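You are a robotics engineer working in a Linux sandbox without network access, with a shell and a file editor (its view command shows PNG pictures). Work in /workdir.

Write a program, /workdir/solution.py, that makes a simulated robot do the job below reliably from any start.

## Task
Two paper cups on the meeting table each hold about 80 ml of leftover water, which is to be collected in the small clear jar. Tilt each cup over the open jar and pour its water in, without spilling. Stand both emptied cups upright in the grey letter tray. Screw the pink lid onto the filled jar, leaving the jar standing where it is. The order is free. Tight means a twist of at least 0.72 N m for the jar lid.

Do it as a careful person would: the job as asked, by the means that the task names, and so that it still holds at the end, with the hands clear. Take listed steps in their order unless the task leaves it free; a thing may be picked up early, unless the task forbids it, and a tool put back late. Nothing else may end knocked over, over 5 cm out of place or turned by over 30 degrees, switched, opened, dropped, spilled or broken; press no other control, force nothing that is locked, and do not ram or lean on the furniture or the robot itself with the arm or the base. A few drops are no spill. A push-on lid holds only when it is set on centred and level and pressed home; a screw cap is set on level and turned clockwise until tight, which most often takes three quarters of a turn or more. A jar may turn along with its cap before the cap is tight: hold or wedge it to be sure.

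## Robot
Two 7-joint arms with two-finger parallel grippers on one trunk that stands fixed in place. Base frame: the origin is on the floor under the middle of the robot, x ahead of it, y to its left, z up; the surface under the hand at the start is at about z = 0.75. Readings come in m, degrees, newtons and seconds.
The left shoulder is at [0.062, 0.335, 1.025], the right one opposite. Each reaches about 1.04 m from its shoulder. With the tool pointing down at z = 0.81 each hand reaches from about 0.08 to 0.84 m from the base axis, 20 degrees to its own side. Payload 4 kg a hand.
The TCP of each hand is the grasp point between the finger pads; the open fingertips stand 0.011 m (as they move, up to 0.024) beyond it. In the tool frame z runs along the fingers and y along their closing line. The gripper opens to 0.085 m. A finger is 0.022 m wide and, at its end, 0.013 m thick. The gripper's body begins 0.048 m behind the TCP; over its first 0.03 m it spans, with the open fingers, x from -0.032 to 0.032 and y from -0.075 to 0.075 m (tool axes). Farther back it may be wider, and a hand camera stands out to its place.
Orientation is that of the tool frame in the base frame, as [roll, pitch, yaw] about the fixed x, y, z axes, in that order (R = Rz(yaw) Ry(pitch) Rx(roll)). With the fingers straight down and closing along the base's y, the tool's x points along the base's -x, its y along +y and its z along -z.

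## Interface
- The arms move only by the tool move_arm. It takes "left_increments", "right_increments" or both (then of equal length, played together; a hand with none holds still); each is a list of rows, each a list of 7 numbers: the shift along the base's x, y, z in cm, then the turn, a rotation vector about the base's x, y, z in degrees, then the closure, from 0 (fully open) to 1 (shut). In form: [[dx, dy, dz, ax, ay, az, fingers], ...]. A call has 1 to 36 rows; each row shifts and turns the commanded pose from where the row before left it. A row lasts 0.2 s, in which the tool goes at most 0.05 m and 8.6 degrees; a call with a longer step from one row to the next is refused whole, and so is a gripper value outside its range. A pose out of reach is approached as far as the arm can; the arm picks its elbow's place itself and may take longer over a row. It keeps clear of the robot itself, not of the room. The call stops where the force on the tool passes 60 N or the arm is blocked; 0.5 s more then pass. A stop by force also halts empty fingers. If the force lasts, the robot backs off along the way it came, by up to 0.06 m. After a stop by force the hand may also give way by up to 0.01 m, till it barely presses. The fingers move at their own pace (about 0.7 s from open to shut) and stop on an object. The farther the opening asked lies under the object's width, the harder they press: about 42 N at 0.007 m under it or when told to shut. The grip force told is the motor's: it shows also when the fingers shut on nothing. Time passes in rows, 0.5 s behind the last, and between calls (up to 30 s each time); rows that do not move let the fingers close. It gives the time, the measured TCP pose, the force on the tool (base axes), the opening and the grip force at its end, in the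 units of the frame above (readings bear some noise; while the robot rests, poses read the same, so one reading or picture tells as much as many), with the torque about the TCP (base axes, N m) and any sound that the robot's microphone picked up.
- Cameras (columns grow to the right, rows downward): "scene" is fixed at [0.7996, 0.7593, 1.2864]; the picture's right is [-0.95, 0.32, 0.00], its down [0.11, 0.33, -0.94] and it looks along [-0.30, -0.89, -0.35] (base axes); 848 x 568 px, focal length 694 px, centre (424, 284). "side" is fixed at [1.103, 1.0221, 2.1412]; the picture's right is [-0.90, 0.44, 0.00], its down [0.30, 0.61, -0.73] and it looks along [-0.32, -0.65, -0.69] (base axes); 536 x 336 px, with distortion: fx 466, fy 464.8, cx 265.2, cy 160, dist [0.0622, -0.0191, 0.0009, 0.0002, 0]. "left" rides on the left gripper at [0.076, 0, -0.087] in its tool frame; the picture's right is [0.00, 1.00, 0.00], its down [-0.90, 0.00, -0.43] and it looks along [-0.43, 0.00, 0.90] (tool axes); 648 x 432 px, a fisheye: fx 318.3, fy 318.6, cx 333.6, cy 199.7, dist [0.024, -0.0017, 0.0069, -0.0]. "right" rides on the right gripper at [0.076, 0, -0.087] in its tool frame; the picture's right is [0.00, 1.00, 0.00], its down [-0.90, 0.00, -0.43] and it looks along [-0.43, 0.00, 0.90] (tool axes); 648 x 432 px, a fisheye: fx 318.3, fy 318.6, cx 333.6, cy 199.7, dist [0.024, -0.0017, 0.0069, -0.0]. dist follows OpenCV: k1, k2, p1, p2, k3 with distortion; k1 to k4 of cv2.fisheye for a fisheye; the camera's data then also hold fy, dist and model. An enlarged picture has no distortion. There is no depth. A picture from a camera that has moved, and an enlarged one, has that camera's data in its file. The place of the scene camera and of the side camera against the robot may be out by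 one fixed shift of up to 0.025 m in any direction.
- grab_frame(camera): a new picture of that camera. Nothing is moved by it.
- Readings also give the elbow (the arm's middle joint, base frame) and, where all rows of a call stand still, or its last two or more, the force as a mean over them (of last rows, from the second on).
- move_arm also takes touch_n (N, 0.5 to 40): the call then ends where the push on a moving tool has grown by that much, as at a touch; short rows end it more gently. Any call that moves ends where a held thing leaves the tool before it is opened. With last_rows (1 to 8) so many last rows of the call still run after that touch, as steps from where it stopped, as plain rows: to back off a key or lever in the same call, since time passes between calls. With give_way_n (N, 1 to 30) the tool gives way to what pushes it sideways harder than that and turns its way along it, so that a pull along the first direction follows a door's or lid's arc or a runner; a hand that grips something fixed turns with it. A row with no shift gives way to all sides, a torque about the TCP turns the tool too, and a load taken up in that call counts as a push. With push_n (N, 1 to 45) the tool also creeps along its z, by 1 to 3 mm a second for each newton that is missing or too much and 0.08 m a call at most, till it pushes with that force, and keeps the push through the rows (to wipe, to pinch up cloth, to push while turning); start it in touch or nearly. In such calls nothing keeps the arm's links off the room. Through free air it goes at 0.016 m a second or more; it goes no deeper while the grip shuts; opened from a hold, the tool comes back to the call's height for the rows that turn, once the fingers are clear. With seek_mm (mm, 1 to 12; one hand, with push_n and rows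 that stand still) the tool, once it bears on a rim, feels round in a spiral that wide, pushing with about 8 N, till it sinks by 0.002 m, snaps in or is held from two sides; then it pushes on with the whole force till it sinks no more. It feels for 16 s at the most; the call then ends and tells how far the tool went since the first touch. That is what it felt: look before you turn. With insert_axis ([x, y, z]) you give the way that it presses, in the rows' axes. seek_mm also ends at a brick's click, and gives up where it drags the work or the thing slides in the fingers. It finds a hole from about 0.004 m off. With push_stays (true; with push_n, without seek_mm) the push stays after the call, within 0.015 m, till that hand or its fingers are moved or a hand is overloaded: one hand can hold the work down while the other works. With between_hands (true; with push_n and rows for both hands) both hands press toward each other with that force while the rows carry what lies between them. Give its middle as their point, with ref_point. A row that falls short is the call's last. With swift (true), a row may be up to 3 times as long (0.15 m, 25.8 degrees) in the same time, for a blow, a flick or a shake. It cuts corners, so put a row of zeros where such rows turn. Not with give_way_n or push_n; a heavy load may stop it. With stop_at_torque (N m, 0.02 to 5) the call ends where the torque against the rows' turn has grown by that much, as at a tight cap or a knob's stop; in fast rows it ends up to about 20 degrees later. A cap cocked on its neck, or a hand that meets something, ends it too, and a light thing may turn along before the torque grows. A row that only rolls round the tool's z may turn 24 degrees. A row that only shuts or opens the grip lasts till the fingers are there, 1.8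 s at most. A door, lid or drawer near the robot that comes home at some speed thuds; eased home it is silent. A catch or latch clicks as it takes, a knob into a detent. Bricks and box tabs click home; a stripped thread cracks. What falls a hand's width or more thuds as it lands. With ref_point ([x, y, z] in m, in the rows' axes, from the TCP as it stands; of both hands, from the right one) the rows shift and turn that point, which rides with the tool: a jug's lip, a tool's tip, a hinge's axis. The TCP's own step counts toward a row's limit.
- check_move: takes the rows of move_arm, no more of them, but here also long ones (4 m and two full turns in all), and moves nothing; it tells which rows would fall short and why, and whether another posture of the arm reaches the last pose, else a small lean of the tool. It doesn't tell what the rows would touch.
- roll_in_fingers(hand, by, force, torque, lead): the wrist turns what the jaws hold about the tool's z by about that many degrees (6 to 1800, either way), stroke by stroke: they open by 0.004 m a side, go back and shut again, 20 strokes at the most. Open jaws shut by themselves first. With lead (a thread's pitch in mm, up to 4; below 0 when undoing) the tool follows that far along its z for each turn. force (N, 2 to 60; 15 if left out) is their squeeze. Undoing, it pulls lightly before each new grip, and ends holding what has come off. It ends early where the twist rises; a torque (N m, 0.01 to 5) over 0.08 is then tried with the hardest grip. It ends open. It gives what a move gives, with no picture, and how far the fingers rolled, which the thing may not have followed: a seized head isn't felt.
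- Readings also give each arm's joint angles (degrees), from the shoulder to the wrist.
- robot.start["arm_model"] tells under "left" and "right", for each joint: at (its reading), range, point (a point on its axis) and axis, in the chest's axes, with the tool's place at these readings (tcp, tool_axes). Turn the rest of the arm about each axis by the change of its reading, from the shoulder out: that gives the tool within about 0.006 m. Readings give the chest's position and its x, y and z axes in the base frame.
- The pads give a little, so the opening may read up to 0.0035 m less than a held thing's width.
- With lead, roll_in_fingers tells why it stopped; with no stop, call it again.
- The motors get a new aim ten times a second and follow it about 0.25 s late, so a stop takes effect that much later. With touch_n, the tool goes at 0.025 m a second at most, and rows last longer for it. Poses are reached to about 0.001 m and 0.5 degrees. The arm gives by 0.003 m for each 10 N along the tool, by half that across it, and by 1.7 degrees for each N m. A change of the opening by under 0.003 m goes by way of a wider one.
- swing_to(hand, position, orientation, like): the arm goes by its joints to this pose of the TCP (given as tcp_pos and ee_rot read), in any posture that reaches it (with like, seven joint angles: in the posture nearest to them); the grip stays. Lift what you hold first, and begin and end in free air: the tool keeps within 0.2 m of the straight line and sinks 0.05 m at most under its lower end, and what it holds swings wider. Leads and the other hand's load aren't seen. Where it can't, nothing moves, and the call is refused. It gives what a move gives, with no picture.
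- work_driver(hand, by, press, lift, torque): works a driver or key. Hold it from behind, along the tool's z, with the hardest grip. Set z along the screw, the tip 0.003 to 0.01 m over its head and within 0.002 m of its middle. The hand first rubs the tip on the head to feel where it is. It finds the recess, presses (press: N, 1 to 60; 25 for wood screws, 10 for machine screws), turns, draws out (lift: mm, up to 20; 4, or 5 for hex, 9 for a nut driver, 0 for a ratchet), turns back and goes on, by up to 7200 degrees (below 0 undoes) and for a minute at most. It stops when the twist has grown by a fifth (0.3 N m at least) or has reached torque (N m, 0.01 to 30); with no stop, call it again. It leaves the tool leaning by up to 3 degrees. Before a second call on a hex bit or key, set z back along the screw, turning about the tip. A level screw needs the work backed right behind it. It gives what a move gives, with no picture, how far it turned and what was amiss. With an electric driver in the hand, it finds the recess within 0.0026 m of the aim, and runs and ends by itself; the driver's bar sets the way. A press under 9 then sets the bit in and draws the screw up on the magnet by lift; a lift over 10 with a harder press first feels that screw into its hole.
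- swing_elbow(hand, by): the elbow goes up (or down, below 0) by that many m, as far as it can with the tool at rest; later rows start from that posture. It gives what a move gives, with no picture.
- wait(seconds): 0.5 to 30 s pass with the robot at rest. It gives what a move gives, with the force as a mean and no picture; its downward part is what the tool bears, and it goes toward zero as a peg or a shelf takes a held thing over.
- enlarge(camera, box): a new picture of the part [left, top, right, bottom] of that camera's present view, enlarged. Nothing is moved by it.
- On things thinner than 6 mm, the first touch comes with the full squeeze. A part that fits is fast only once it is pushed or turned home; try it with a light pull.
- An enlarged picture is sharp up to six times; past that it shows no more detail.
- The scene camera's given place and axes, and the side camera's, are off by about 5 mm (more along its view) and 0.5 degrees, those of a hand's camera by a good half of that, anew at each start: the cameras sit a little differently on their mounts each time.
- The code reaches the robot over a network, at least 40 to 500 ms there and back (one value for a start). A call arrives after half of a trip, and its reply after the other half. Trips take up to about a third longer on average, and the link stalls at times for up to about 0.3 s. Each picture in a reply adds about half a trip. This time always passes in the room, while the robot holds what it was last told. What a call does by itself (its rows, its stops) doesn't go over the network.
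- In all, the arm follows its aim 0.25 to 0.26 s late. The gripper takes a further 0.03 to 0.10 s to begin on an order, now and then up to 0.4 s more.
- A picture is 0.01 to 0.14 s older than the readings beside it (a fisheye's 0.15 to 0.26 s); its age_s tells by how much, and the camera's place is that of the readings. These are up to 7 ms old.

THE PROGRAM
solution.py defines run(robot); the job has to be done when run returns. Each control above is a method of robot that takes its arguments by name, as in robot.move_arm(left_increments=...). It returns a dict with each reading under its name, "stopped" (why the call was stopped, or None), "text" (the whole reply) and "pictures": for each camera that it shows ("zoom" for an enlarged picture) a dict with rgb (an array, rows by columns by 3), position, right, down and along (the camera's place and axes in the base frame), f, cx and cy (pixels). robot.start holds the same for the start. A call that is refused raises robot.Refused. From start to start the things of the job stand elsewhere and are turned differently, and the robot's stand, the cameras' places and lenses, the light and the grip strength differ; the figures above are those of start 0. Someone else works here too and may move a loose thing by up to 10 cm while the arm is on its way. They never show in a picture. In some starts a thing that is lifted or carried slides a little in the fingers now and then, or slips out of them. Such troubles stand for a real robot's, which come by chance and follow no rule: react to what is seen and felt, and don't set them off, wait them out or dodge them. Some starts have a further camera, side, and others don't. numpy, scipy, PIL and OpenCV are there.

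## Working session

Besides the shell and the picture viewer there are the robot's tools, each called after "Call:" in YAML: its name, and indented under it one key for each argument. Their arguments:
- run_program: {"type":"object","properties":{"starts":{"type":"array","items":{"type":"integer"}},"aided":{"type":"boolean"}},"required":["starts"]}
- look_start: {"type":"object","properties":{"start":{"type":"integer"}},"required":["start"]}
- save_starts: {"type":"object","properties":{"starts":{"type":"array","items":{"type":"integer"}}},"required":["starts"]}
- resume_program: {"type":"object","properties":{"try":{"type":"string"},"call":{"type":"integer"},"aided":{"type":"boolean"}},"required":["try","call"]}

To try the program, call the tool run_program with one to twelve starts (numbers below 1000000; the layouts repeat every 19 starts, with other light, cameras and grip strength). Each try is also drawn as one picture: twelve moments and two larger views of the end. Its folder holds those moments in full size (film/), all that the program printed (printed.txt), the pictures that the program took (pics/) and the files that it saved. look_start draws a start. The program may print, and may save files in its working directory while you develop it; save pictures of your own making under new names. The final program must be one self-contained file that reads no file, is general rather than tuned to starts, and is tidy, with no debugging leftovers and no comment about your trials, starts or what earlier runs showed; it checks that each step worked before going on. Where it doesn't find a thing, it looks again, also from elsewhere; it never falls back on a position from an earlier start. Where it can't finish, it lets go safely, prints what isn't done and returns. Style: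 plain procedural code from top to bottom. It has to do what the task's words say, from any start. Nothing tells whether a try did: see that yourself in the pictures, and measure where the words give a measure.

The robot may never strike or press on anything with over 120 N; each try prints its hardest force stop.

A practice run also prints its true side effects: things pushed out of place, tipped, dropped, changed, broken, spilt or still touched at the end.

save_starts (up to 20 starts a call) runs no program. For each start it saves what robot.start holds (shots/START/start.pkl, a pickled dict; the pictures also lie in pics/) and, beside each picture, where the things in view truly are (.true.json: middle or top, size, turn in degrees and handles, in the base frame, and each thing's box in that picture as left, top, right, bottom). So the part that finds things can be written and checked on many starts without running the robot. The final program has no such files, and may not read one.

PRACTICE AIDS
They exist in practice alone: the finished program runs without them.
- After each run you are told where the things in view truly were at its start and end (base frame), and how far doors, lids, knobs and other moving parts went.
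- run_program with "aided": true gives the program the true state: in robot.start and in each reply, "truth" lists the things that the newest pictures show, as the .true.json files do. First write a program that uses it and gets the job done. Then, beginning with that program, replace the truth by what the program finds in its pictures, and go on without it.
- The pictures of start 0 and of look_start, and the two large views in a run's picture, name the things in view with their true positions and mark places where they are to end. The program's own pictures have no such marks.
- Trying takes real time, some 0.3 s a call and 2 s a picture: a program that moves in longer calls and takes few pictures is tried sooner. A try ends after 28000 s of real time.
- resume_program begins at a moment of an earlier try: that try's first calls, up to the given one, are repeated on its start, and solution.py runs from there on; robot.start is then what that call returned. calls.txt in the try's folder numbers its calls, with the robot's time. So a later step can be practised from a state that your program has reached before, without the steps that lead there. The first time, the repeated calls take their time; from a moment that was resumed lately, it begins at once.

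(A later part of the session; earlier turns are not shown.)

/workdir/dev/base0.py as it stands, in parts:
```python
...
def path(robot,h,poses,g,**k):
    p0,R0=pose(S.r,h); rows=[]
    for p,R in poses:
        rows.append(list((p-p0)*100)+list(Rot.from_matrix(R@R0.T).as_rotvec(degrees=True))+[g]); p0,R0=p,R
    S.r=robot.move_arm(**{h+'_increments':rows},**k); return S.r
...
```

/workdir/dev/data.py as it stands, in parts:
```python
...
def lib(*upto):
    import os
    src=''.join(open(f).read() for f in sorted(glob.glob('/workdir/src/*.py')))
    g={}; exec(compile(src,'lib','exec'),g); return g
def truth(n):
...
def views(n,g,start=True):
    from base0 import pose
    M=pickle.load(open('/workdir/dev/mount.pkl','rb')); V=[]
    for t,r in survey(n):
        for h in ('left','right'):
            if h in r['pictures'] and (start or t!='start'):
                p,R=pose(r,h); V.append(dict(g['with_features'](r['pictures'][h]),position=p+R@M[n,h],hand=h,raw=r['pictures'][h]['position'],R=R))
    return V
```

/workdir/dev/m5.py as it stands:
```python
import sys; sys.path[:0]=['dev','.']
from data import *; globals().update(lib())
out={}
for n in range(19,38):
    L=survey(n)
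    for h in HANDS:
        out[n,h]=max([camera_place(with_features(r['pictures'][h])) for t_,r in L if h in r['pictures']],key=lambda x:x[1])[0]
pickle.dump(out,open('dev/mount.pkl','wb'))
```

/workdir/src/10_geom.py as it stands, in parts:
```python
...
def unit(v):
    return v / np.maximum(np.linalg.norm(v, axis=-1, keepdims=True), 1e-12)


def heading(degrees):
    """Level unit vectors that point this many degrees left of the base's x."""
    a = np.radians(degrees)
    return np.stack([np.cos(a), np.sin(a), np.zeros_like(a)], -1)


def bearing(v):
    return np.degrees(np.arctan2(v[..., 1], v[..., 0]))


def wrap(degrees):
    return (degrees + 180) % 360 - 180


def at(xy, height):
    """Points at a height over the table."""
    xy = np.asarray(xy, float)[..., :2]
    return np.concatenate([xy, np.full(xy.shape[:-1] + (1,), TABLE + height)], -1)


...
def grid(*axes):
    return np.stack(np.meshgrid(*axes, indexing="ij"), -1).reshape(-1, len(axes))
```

View /workdir/v/a.png

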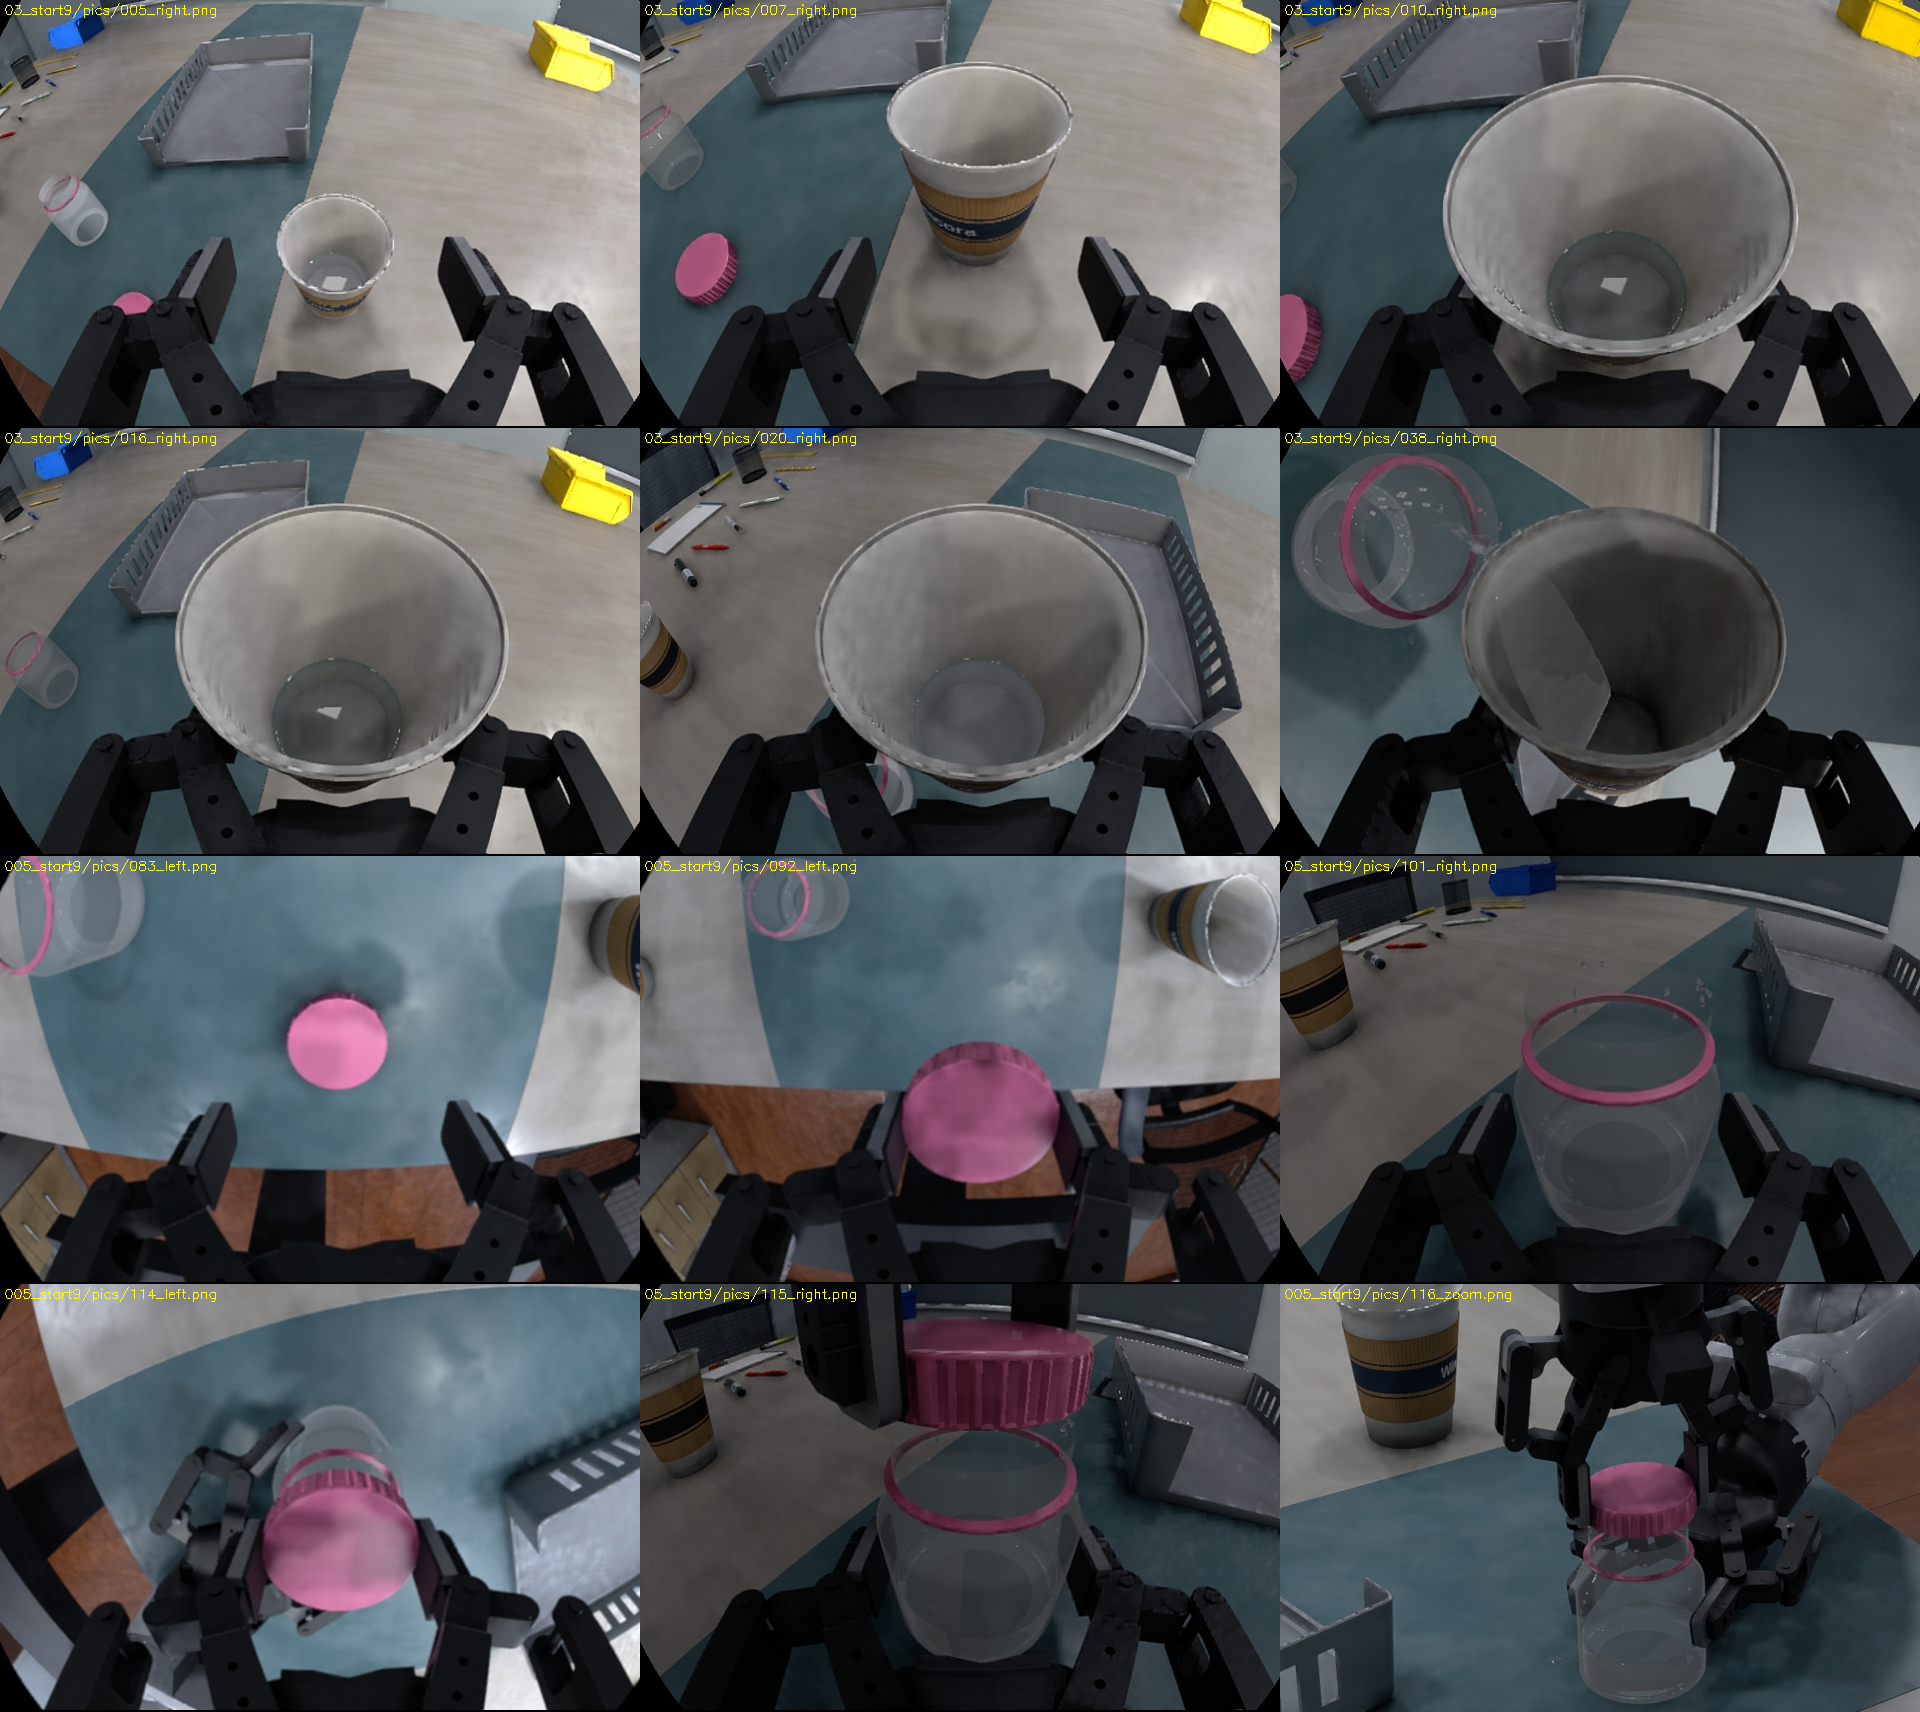

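```bash
cd /workdir
cat > src/00_head.py <<'E'
"""Pour two paper cups into the jar, stand them in the letter tray, screw the lid on."""
import cv2
import numpy as np
from scipy.spatial.transform import Rotation

# Sizes of the things (m). Heights count from the surface that a thing stands on.
TABLE = 0.75
CUP_HEIGHT, CUP_RIM, CUP_FOOT, CUP_TAPER = 0.112, 0.0448, 0.0295, 0.13
SLEEVE, BAND = (0.020, 0.0865), (0.045, 0.061)
JAR_HEIGHT, JAR_RADIUS = 0.093, 0.036
RING_HEIGHT, RING_RADIUS = 0.076, 0.029
LID_HEIGHT, LID_RADIUS = 0.015, 0.0305
TRAY_HALF, TRAY_WALL, TRAY_FLOOR, TRAY_STUB = np.array([0.1275, 0.1725]), 0.065, 0.004, 0.05

# The robot.
HANDS = ("left", "right")
SIDE = {"left": 1, "right": -1}
OTHER = {"left": "right", "right": "left"}
SHOULDER = {hand: np.array([0.062, 0.335 * SIDE[hand], 1.025]) for hand in HANDS}
UPPER_ARM, FOREARM, HAND_LENGTH = 0.4208, 0.3143, 0.3095
FULL_GAP = 0.085
CAMERA_MOUNT, CAMERA_TILT = np.array([0.076, 0.0, -0.087]), np.radians(25.5)
UP = np.array([0.0, 0.0, 1.0])
E
cat > src/20_pics.py <<'E'


# ---------------------------------------------------------------- pictures

def with_features(picture):
    """The picture with maps of how bright, pink, tan and tray-grey each pixel is."""
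    r, g, b = cv2.split(cv2.GaussianBlur(picture["rgb"].astype(np.float32), (0, 0), 0.6))
    total = r + g + b + 30
    light, red, blue = np.log(total), (r - g) / total, (b - g) / total
    bright = light > np.percentile(light, 70)
    off_grey = np.hypot(red - np.median(red[bright]) + 0.018, blue - np.median(blue[bright]) - 0.03)
    return dict(picture, light=light, pink=np.minimum(red, 2 * blue), tan=np.minimum(red - blue, -3 * blue),
                grey=np.exp(-(off_grey / 0.022) ** 2), colour=cv2.merge([light, 5 * red, 5 * blue]))


def project(view, points):
    """Pixels of base-frame points in a fisheye view."""
    axes = np.array([view["right"], view["down"], view["along"]])
    x, y, z = np.moveaxis((points - view["position"]) @ axes.T, -1, 0)
    r = np.hypot(x, y) + 1e-9
    angle = np.arctan2(r, z)
    scale = angle * np.polyval([*view["dist"][::-1], 1], angle * angle) / r
    return np.stack([view["f"] * x * scale + view["cx"], view["fy"] * y * scale + view["cy"]], -1)


def sample(image, pixels):
    """The image's values at these pixels, NaN outside it."""
    flat = pixels.reshape(-1, 2).astype(np.float32)
    padded = np.pad(flat, ((0, -len(flat) % 1024), (0, 0))).reshape(-1, 1024, 2)
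    values = cv2.remap(image, padded, None, cv2.INTER_LINEAR, borderValue=(np.nan,) * 4)
    return values.reshape(-1, *image.shape[2:])[:len(flat)].reshape(pixels.shape[:-1] + image.shape[2:])


def across(view, feature, curve, width):
    """A feature left of, on and right of curves (..., n, 3), about this many metres to either side."""
    reach = np.clip(width * view["f"] / np.linalg.norm(curve[..., 0, :] - view["position"], axis=-1).mean(), 1, 16)
    image = cv2.GaussianBlur(view[feature], (0, 0), 0.4 * reach)
    pixels = project(view, curve)
    left = unit(np.gradient(pixels, axis=-2))[..., ::-1] * [reach, -reach]
    return sample(image, pixels + left), sample(image, pixels), sample(image, pixels - left)


def steps(view, feature, curve, width, full):
    """For each point of a curve, from -1 to 1, how much higher a feature is on its left."""
    left, _, right = across(view, feature, curve, width)
    return np.nan_to_num(np.tanh((left - right) / full))


def edges(view, curve, width, full):
    """For each point of a curve, from 0 to 1, how much the colour changes across it."""
    left, middle, right = across(view, "colour", curve, width)
    change = np.linalg.norm(left - middle, axis=-1) + np.linalg.norm(right - middle, axis=-1)
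    return np.nan_to_num(np.tanh(change / full))


def climb(score, tried, step, width, rounds=6):
    """The best of the tried rows, bettered on ever finer grids with ever sharper edges. Gives its score too."""
    offsets = grid(*[np.arange(-2, 3)] * len(step)) * step
    for i in range(rounds):
        best = tried[score(tried, width * 0.7 ** i).argmax()]
        tried = best + offsets * 0.55 ** (i + 1)
    return best, score(best[None], width * 0.5)[0]
E
cat >> src/10_geom.py <<'E'


def line(a, b, count):
    return a[..., None, :] + np.linspace(0, 1, count)[:, None] * (b - a)[..., None, :]


def arc(centre, radius, azimuth, start, stop, count):
    """Level arcs, with their ends given in degrees from an azimuth."""
    return centre[..., None, :] + radius * heading(np.asarray(azimuth)[..., None] + np.linspace(start, stop, count))


def square(half, step):
    return grid(*[np.arange(-half, half + step / 2, step)] * 2)


def tray_outline(tray):
    """The tray's foot, anticlockwise from one end of the gap in its front to the other, for rows of x, y, yaw."""
    x, y = TRAY_HALF
    corners = np.array([[x - TRAY_STUB, -y], [x, -y], [x, y], [-x, y], [-x, -y], [TRAY_STUB - x, -y]])
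    yaw = tray[..., 2:]
    return at(tray, 0)[..., None, :] + corners[:, :1] * heading(yaw) + corners[:, 1:] * heading(yaw + 90)
E
cat > src/30_calib.py <<'E'


def camera_place(view):
    """Where a hand's camera sits in the tool frame, from the edges of the open finger pads. Gives the fit too."""
    c, s = np.cos(CAMERA_TILT), np.sin(CAMERA_TILT)
    view = dict(view, position=np.zeros(3), right=[0, 1, 0], down=[-c, 0, -s], along=[-s, 0, c])
    y = FULL_GAP / 2
    corners = np.array([[[0.011, y + 0.0055, 0.0071], [0.011, y + 0.001, 0.0071]],
                        [[0.006, y, 0.011], [-0.006, y, 0.011]],
                        [[-0.011, y, 0.005], [-0.011, y, -0.022]]])
    pad = line(corners[:, 0], corners[:, 1], 10)
    outline = np.concatenate([pad[:, ::-1], pad * [1, -1, 1]])

    def score(places, width):
        return steps(view, "light", outline - places[:, None, None], width, 1.0).mean((1, 2))

    return climb(score, CAMERA_MOUNT + grid(*[np.linspace(-0.01, 0.01, 15)] * 3), [0.0014] * 3, 0.0012)
E
cat > src/40_find.py <<'E'


# ---------------------------------------------------------------- finding things
# Each *_fit says, from about 0 to 1, how well a view shows the thing with its foot at each of some points.

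def cup_fit(view, feet, width):
    """A white rim over a tan sleeve with a dark band."""
    facing = bearing(view["position"] - feet)

    def girth(height, start, stop, count=8):
        return arc(feet + height * UP, CUP_FOOT + CUP_TAPER * height, facing, start, stop, count)

    sleeve = np.stack([girth(SLEEVE[0], -55, 55), girth(SLEEVE[1], 60, -60)], 1)
    band = np.stack([girth(BAND[0], 55, -55), girth(BAND[1], -55, 55)], 1)
    rim = arc(feet + CUP_HEIGHT * UP, CUP_RIM, facing, 0, 345, 24)
    return (0.5 * steps(view, "tan", sleeve, width, 0.08).mean((1, 2))
            + 0.2 * steps(view, "tan", band, width, 0.08).mean((1, 2)) + 0.3 * edges(view, rim, width, 0.3).mean(1))


def jar_fit(view, feet, width):
    """A thin pink ring round the neck."""
    left, middle, right = across(view, "pink", arc(feet + RING_HEIGHT * UP, RING_RADIUS, 0, 0, 350, 36), width + 0.003)
    return np.nan_to_num(np.tanh((middle - (left + right + np.abs(left - right)) / 2) / 0.03)).clip(0).mean(1)


def lid_fit(view, feet, width):
    """A level pink disc, whose outline is its lower edge where the side faces the camera, else its upper one."""
    low = arc(feet, LID_RADIUS, 0, 0, 350, 36)
    facing = ((low - feet[:, None]) * (view["position"] - low)).sum(-1) > 0
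    lower, upper = steps(view, "pink", np.stack([low, low + LID_HEIGHT * UP]), width, 0.1)
    return np.where(facing, lower, upper).mean(1)


def tray_fit(view, trays, width):
    """A grey box with a gap in its front, for rows of x, y, yaw."""
    corners = tray_outline(trays)
    start, stop = corners[:, [1, 2, 3, 5]], corners[:, [2, 3, 4, 0]]
    low = line(start, stop, 14)[:, :, 1:-1]
    high = low + TRAY_WALL * UP
    lower = (np.cross(stop - start, view["position"] - start)[..., 2] < 0) | [False, False, False, True]
    outline = steps(view, "grey", np.where(lower[..., None, None], low, high), width, 0.5).mean((1, 2))
    return 0.7 * outline + 0.3 * edges(view, high[:, :3], width, 0.4).mean((1, 2))


def together(fit, views, rows, width):
    """The fit over several views, in which those that show the thing count most."""
    return np.linalg.norm([fit(view, rows, width).clip(0) for view in views], 3, axis=0)


def showing(views, feature, spots, height, spread, level):
    """The spots that have a feature of at least this level within some pixels, in any view."""
    kernel = np.ones((spread, spread), np.uint8)
    values = [sample(cv2.dilate(cv2.blur(view[feature], (2, 2)), kernel), project(view, at(spots, height))) for view in views]
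    return spots[np.nan_to_num(values).max(0) > level]


def find_round(fit, views, spots, step, height=0.0):
    """Where among the spots a round thing that stands at this height is seen best, and its fit."""
    if not len(spots):
        return np.zeros(2), 0.0
    return climb(lambda xy, width: together(fit, views, at(xy, height), width), spots, [step] * 2, step)


def find_tray(views, spots, yaws):
    trays = np.array([[*spot, yaw] for spot in spots for yaw in yaws]).reshape(-1, 3)
    if not len(trays):
        return np.zeros(3), 0.0

    def score(rows, width):
        return together(tray_fit, views, rows, width)

    starts = trays[np.argsort(-score(trays, 0.015))[:4]]
    return max((climb(score, start[None], [0.015, 0.015, 6], 0.012) for start in starts), key=lambda found: found[1])


def find_table_edge(views, things):
    """The table's near edge, as the azimuth of the way onto the table and the edge's distance from the base."""
    def score(lines, width):
        ahead, left = heading(lines[:, 0]), heading(lines[:, 0] + 90)
        middle = at(ahead * lines[:, 1:] + left * (left @ things.mean(0))[:, None], 0)
        edge = line(middle + 0.7 * left, middle - 0.7 * left, 50)
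        behind = (ahead @ things.T).min(1) > lines[:, 1]
        return behind * sum(steps(view, "light", edge, width, 0.6).mean(1) for view in views)

    return climb(score, grid(np.arange(-70, 71, 2), np.arange(0.05, 0.9, 0.015)), [2, 0.015], 0.02)[0]
E
python dev/m5.py
cat > dev/t1.py <<'E'
import sys,time; sys.path[:0]=['dev','.']
from data import *; G=lib(); globals().update(G)
np.set_printoptions(suppress=True,linewidth=200,precision=1)
for n in (map(int,sys.argv[1:]) if sys.argv[1:] else range(19,38)):
    V=views(n,G,start=True); T=truth(n); t=[time.time()]
    S=grid(np.arange(0.05,1.3,.007),np.arange(-.9,1.2,.007))
    P=showing(V,'pink',S,.04,25,.06)
    lid,f=find_round(lid_fit,V,P,.007); f2=find_round(lid_fit,V,P[np.linalg.norm(P-lid,axis=1)>.06],.007)[1]
    s=f'{n} lid {(lid-T["lid"])*1e3} {f:.2f}/{f2:.2f}'
    jar,f=find_round(jar_fit,V,P,.007); f2=find_round(jar_fit,V,P[np.linalg.norm(P-jar,axis=1)>.06],.007)[1]
    s+=f' jar {(jar-T["jar"])*1e3} {f:.2f}/{f2:.2f}'; t.append(time.time())
    C=showing(V,'tan',S,.05,9,.1); nc=len(C); cups=[]
    for k in range(3):
        c,f=find_round(cup_fit,V,C,.007); C=C[np.linalg.norm(C-c,axis=1)>.07]; e=c-T['cups']; e=e[np.linalg.norm(e,axis=1).argmin()]
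        s+=f' cup {e*1e3} {f:.2f}' if k<2 else f'/{f:.2f}'; cups.append(c)
    t.append(time.time())
    print(s,len(P),nc,np.diff(t))
E
python dev/t1.py 19 20 24 34
```

```text
19 lid [0.6 1.4] 1.71/0.32 jar [0.7 1.8] 1.71/0.22 cup [0.8 1.1] 1.29 cup [0.7 1.4] 1.34/0.41 791 6670 [1.2 6. ]
20 lid [2.2 5.4] 1.54/0.32 jar [2.  5.6] 1.27/0.20 cup [1.2 8. ] 1.01 cup [ 0.5 -2.6] 0.77/0.53 1167 16470 [ 1.1 10.4]
24 lid [0.9 2.1] 1.45/0.27 jar [-0.2  3.9] 1.17/0.25 cup [-0.4  5.5] 1.00 cup [ 2.9 -1.5] 1.06/0.65 1573 16514 [ 1.5 12.4]
34 lid [-1.6 -1. ] 1.48/0.34 jar [-0.9 -1. ] 1.34/0.19 cup [ 1.2 18.2] 0.96 cup [-2.9 -2.3] 0.86/0.51 904 22690 [ 1.2 15.9]
```

```bash
cd /workdir; cat > dev/t2.py <<'E'
import sys,time; sys.path[:0]=['dev','.']
from data import *; G=lib(); globals().update(G)
np.set_printoptions(suppress=True,linewidth=200,precision=1)
for n in map(int,sys.argv[1:]):
    V=views(n,G,start=True); T=truth(n)
    for i,v in enumerate(V):
        s=f'{n} {i} {v["hand"][0]}'
        for name,fit,p in (('lid',lid_fit,T['lid']),('jar',jar_fit,T['jar']),('cup',cup_fit,T['cups'][0]),('cup',cup_fit,T['cups'][1])):
            x,f=find_round(fit,[v],p+square(.02,.005),.005)
            s+=f' | {name} d={np.linalg.norm(at(p,0)-v["position"]):.2f} {(x-p)[0]*1e3:5.1f} {(x-p)[1]*1e3:5.1f} {f:.2f}' if f>.25 else ' |'+' '*28
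        print(s)
E
python dev/t2.py 20 24 34
```

```text
20 0 l | lid d=0.87   1.6  -9.5 0.78 |                             |                             |                            
20 1 r | lid d=0.59  -1.5  -1.7 0.84 | jar d=0.69  -2.2  -0.9 0.58 | cup d=0.69   0.4  -3.0 0.73 | cup d=0.77  -2.8  -2.9 0.72
20 2 l | lid d=0.71   0.4   6.2 0.82 |                             |                             |                            
20 3 r | lid d=0.60   1.7   4.6 0.92 |                             |                             | cup d=0.87   4.0  10.9 0.45
20 4 l | lid d=0.74   2.6   6.2 0.81 | jar d=0.66   1.9   5.3 0.83 | cup d=0.99   3.2  10.7 0.28 | cup d=0.60   0.6   5.7 0.26
20 5 r | lid d=0.63   2.1   4.3 0.92 | jar d=0.75   2.1   6.7 0.73 |                             | cup d=0.89   1.3   8.7 0.71
20 6 l | lid d=0.77   4.4   5.9 0.78 | jar d=0.70   3.4   5.0 0.82 | cup d=1.01   4.6  10.7 0.57 | cup d=0.64   1.5   5.7 0.34
20 7 r |                             | jar d=0.78   1.6   5.5 0.73 |                             | cup d=0.92   0.9   7.1 0.70
24 0 l | lid d=0.86   7.3  -7.5 0.78 |                             |                             |                            
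24 1 r | lid d=0.55  -1.4  -4.1 0.70 | jar d=0.62   0.5  -2.2 0.91 | cup d=0.53   1.9  -2.1 0.80 | cup d=0.86  -1.4  -2.9 0.48
24 2 l | lid d=0.72   1.3   3.0 0.51 |                             |                             |                            
24 3 r |                             |                             |                             |                            
24 4 l | lid d=0.75   2.8   1.2 0.74 | jar d=0.83   2.8   2.2 0.43 | cup d=0.93   3.9   1.7 0.62 |                            
24 5 r | lid d=0.64  -0.2   4.3 0.90 | jar d=0.66  -0.3   3.9 0.94 | cup d=0.59  -1.4   2.7 0.27 | cup d=0.90  -0.4   6.5 0.66
24 6 l | lid d=0.79   3.8  -1.3 0.75 | jar d=0.86   4.2  -0.8 0.48 | cup d=0.95   5.3  -1.8 0.69 | cup d=0.73   1.5   1.6 0.64
24 7 r | lid d=0.68  -0.9   3.8 0.89 | jar d=0.70   0.0   4.1 0.85 | cup d=0.64   1.2   2.7 0.30 | cup d=0.93  -1.6   6.1 0.67
34 0 l | lid d=0.46   3.3  -0.3 0.83 | jar d=0.53   3.9   0.5 0.46 |                             | cup d=0.71   7.9   2.9 0.55
34 1 r | lid d=0.59  -3.1   1.3 0.83 | jar d=0.58  -0.8   2.5 0.88 |                             |                            
34 2 l | lid d=0.55  -2.1  -0.2 0.88 | jar d=0.54  -1.9   0.4 0.92 | cup d=0.62  -2.9  -0.9 0.70 |                            
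34 3 r | lid d=0.97  -1.2  16.0 0.60 |                             | cup d=1.08  -4.3  25.0 0.30 |                            
34 4 l | lid d=0.59  -1.1  -1.6 0.87 | jar d=0.58  -0.7  -0.9 0.94 | cup d=0.66  -1.5  -3.2 0.66 | cup d=0.64  -1.6   1.7 0.54
34 5 r | lid d=0.99  -3.7  19.4 0.77 | jar d=0.93  -1.9  20.0 0.64 | cup d=1.10  -8.1  21.5 0.40 | cup d=0.94   2.7  18.5 0.74
34 6 l | lid d=0.62  -0.8  -3.1 0.83 | jar d=0.62  -0.6  -2.4 0.93 |                             | cup d=0.68  -1.1  -0.3 0.58
34 7 r | lid d=1.01  -7.1  16.6 0.73 | jar d=0.95  -4.7  17.5 0.59 |                             | cup d=0.97  -0.9  17.8 0.74
```

```bash
cd /workdir; python - <<'E'
import re
s=open('src/20_pics.py').read()
a=s.index("    light, red, blue ="); b=s.index("def project")
s=s[:a]+'''    light = np.log(total)
    bright = light > np.percentile(light, 70)
    red, blue = (hue - np.median(hue[bright]) for hue in ((r - g) / total, (b - g) / total))
    return dict(picture, light=light, pink=np.minimum(red, 2 * blue), tan=np.minimum(red - blue, -3 * blue),
                grey=np.exp(-((red + 0.018) ** 2 + (blue - 0.03) ** 2) / 0.022 ** 2),
                colour=cv2.merge([light, 5 * red, 5 * blue]))


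'''+s[b:]
open('src/20_pics.py','w').write(s)
s=open('src/40_find.py').read()
a=s.index("def together"); b=s.index("def showing")
s=s[:a]+'''def together(fit, views, rows, width):
    """The best fit in any of the views, where a far view counts less than a near one."""
    distances = [np.linalg.norm(at(rows, 0) - view["position"], axis=-1) for view in views]
    return np.max([fit(view, rows, width) * (1.1 - 0.3 * d) for view, d in zip(views, distances)], 0)


'''+s[b:]
open('src/40_find.py','w').write(s)
E
cat > dev/t1.py <<'E'
import sys,time; sys.path[:0]=['dev','.']
from data import *; G=lib(); globals().update(G)
np.set_printoptions(suppress=True,linewidth=200,precision=0)
for n in (map(int,sys.argv[1:]) if sys.argv[1:] else range(19,38)):
    V=views(n,G,start=False); T=truth(n); t=[time.time()]
    S=grid(np.arange(0.05,1.3,.007),np.arange(-.9,1.2,.007))
    P=showing(V,'pink',S,.04,25,.05)
    lid,f=find_round(lid_fit,V,P,.007); f2=find_round(lid_fit,V,P[np.linalg.norm(P-lid,axis=1)>.06],.007)[1]
    s=f'{n} lid {(lid-T["lid"])*1e3} {f:.2f}/{f2:.2f}'
    jar,f=find_round(jar_fit,V,P,.007); f2=find_round(jar_fit,V,P[np.linalg.norm(P-jar,axis=1)>.06],.007)[1]
    s+=f' jar {(jar-T["jar"])*1e3} {f:.2f}/{f2:.2f}'; t.append(time.time())
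    az,d=find_table_edge(V,at([lid,jar],0)); s+=f' edge {az:.0f} {heading(az)[:2]@T["lid"]-d:.3f}'; t.append(time.time())
    S=S[S@heading(az)[:2]>d]
    C=showing(V,'tan',S,.05,9,.08); nc=len(C); cups=[]
    for k in range(3):
        c,f=find_round(cup_fit,V,C,.007); C=C[np.linalg.norm(C-c,axis=1)>.07]; e=c-T['cups']; e=e[np.linalg.norm(e,axis=1).argmin()]
        s+=f' cup {e*1e3} {f:.2f}' if k<2 else f'/{f:.2f}'; cups.append(c)
    t.append(time.time())
    S=grid(np.arange(0.05,1.3,.02),np.arange(-.9,1.2,.02)); S=S[S@heading(az)[:2]>d+.1]
    gr=np.nan_to_num([sample(v['grey'],project(v,at(S[:,None]+square(.08,.04),0))).mean(1) for v in V]).max(0)
    Q=S[np.argsort(-gr)[:120]]; tr,f=find_tray(V,Q,np.arange(0,360,12)); e=tr-T['tray']
    s+=f' tray {e[:2]*1e3} {wrap(e[2]):.1f} {f:.2f} rank {np.linalg.norm(Q-T["tray"][:2],axis=1).argmin()} {np.linalg.norm(Q-T["tray"][:2],axis=1).min():.3f}'
    t.append(time.time())
    print(s,len(P),nc,np.diff(t))
E
python dev/t1.py
```

```text
19 lid [1. 3.] 0.88/0.23 jar [-1.  2.] 0.86/0.14 edge -0 0.120 cup [-1.  2.] 0.72 cup [-1.  3.] 0.66/0.33 tray [2. 5.] 0.3 0.65 rank 13 0.005 1243 3031 [1. 1. 3. 3.]
20 lid [2. 4.] 0.88/0.22 jar [2. 5.] 0.78/0.17 edge 0 0.118 cup [1. 9.] 0.63 cup [ 5. 10.] 0.45/0.31 tray [13.  9.] 0.2 0.52 rank 15 0.011 2154 2908 [1. 0. 2. 3.]
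21 lid [ 0. -1.] 0.90/0.25 jar [ 0. -1.] 0.88/0.24 edge -0 0.118 cup [-0. -1.] 0.69 cup [ 6. -2.] 0.42/0.34 tray [3. 1.] 0.4 0.61 rank 2 0.011 3083 3180 [2. 0. 2. 3.]
22 lid [ 1. -1.] 0.90/0.37 jar [ 1. -0.] 0.90/0.23 edge -0 0.119 cup [ 3. -1.] 0.62 cup [-277. -383.] 0.35/0.29 tray [ 6. -4.] 0.0 0.58 rank 17 0.005 1870 3264 [1. 0. 2. 3.]
23 lid [-1.  2.] 0.89/0.35 jar [-1.  2.] 0.89/0.21 edge 0 0.121 cup [-2.  3.] 0.69 cup [-116. -382.] 0.30/0.33 tray [-0.  5.] 0.0 0.58 rank 6 0.008 2669 3013 [1. 0. 2. 2.]
24 lid [-0.  4.] 0.86/0.20 jar [-0.  4.] 0.86/0.18 edge 0 0.122 cup [ 6. -2.] 0.59 cup [-1.  6.] 0.59/0.24 tray [6. 7.] -179.5 0.57 rank 20 0.006 1607 1633 [1. 0. 2. 3.]
25 lid [2. 1.] 0.85/0.26 jar [-0.  2.] 0.86/0.19 edge 0 0.120 cup [3. 2.] 0.55 cup [3. 0.] 0.52/0.28 tray [6. 2.] 0.0 0.67 rank 4 0.009 2134 2272 [1. 0. 2. 3.]
26 lid [ 1. -1.] 0.89/0.40 jar [ 1. -1.] 0.91/0.17 edge -0 0.118 cup [ 3. -1.] 0.65 cup [1. 2.] 0.59/0.34 tray [ 3. -2.] 0.3 0.63 rank 4 0.011 1823 3281 [1. 0. 2. 3.]
27 lid [-0.  2.] 0.89/0.30 jar [  1. -13.] 0.69/0.25 edge 4 0.134 cup [-0.  2.] 0.67 cup [-370.  645.] 0.46/0.40 tray [ 10. -21.] -0.2 0.67 rank 0 0.007 2742 3878 [1. 0. 3. 3.]
28 lid [ 1. -2.] 0.89/0.29 jar [ 2. -1.] 0.79/0.19 edge -0 0.119 cup [-1.  2.] 0.61 cup [ 4. -3.] 0.58/0.30 tray [ 8. -1.] -0.4 0.70 rank 12 0.008 2292 2996 [1. 0. 2. 3.]
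29 lid [-0. -0.] 0.89/0.30 jar [ 0. -1.] 0.87/0.18 edge -0 0.120 cup [ 1. -2.] 0.66 cup [-265. -358.] 0.34/0.30 tray [1. 0.] 1.0 0.65 rank 18 0.010 1808 3151 [1. 0. 2. 3.]
30 lid [1. 1.] 0.86/0.29 jar [2. 1.] 0.88/0.09 edge 0 0.119 cup [1. 0.] 0.66 cup [5. 2.] 0.58/0.34 tray [13.  0.] -0.1 0.57 rank 10 0.009 2181 2300 [1. 0. 2. 3.]
31 lid [2. 1.] 0.89/0.29 jar [3. 2.] 0.85/0.32 edge 0 0.118 cup [5. 5.] 0.65 cup [3. 1.] 0.58/0.31 tray [10.  7.] -0.6 0.65 rank 7 0.009 2181 2858 [1. 0. 2. 3.]
32 lid [ 2. -0.] 0.87/0.24 jar [-2.  1.] 0.82/0.12 edge 0 0.120 cup [ 1. -0.] 0.67 cup [-1.  3.] 0.58/0.28 tray [9. 2.] 1.2 0.52 rank 1 0.004 2562 2425 [2. 1. 2. 3.]
33 lid [3. 3.] 0.86/0.26 jar [4. 3.] 0.85/0.12 edge 0 0.120 cup [4. 6.] 0.53 cup [-0.  1.] 0.51/0.29 tray [-3.  4.] -0.5 0.60 rank 14 0.009 2337 2340 [2. 1. 2. 3.]
34 lid [-2. -0.] 0.90/0.34 jar [-1. -1.] 0.89/0.24 edge 45 0.124 cup [ 3. 18.] 0.63 cup [-3. -1.] 0.65/0.37 tray [-11.   4.] 1.8 0.49 rank 8 0.008 1312 1411 [1. 0. 2. 3.]
35 lid [-0.  1.] 0.90/0.34 jar [0. 1.] 0.90/0.18 edge 45 0.119 cup [-2. -0.] 0.72 cup [5. 0.] 0.60/0.26 tray [-2. -3.] 0.7 0.65 rank 14 0.003 1545 1438 [1. 0. 2. 3.]
36 lid [-2. -1.] 0.89/0.19 jar [-1. -0.] 0.92/0.06 edge 0 0.122 cup [-5. -1.] 0.66 cup [ 2. -5.] 0.46/0.34 tray [-5. -1.] 0.2 0.59 rank 19 0.009 2275 3235 [2. 0. 3. 3.]
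37 lid [ 1. -2.] 0.89/0.28 jar [-1.  3.] 0.83/0.16 edge -0 0.118 cup [0. 3.] 0.71 cup [3. 4.] 0.49/0.32 tray [2. 5.] 0.6 0.57 rank 7 0.009 1826 3329 [1. 1. 3. 4.]
```

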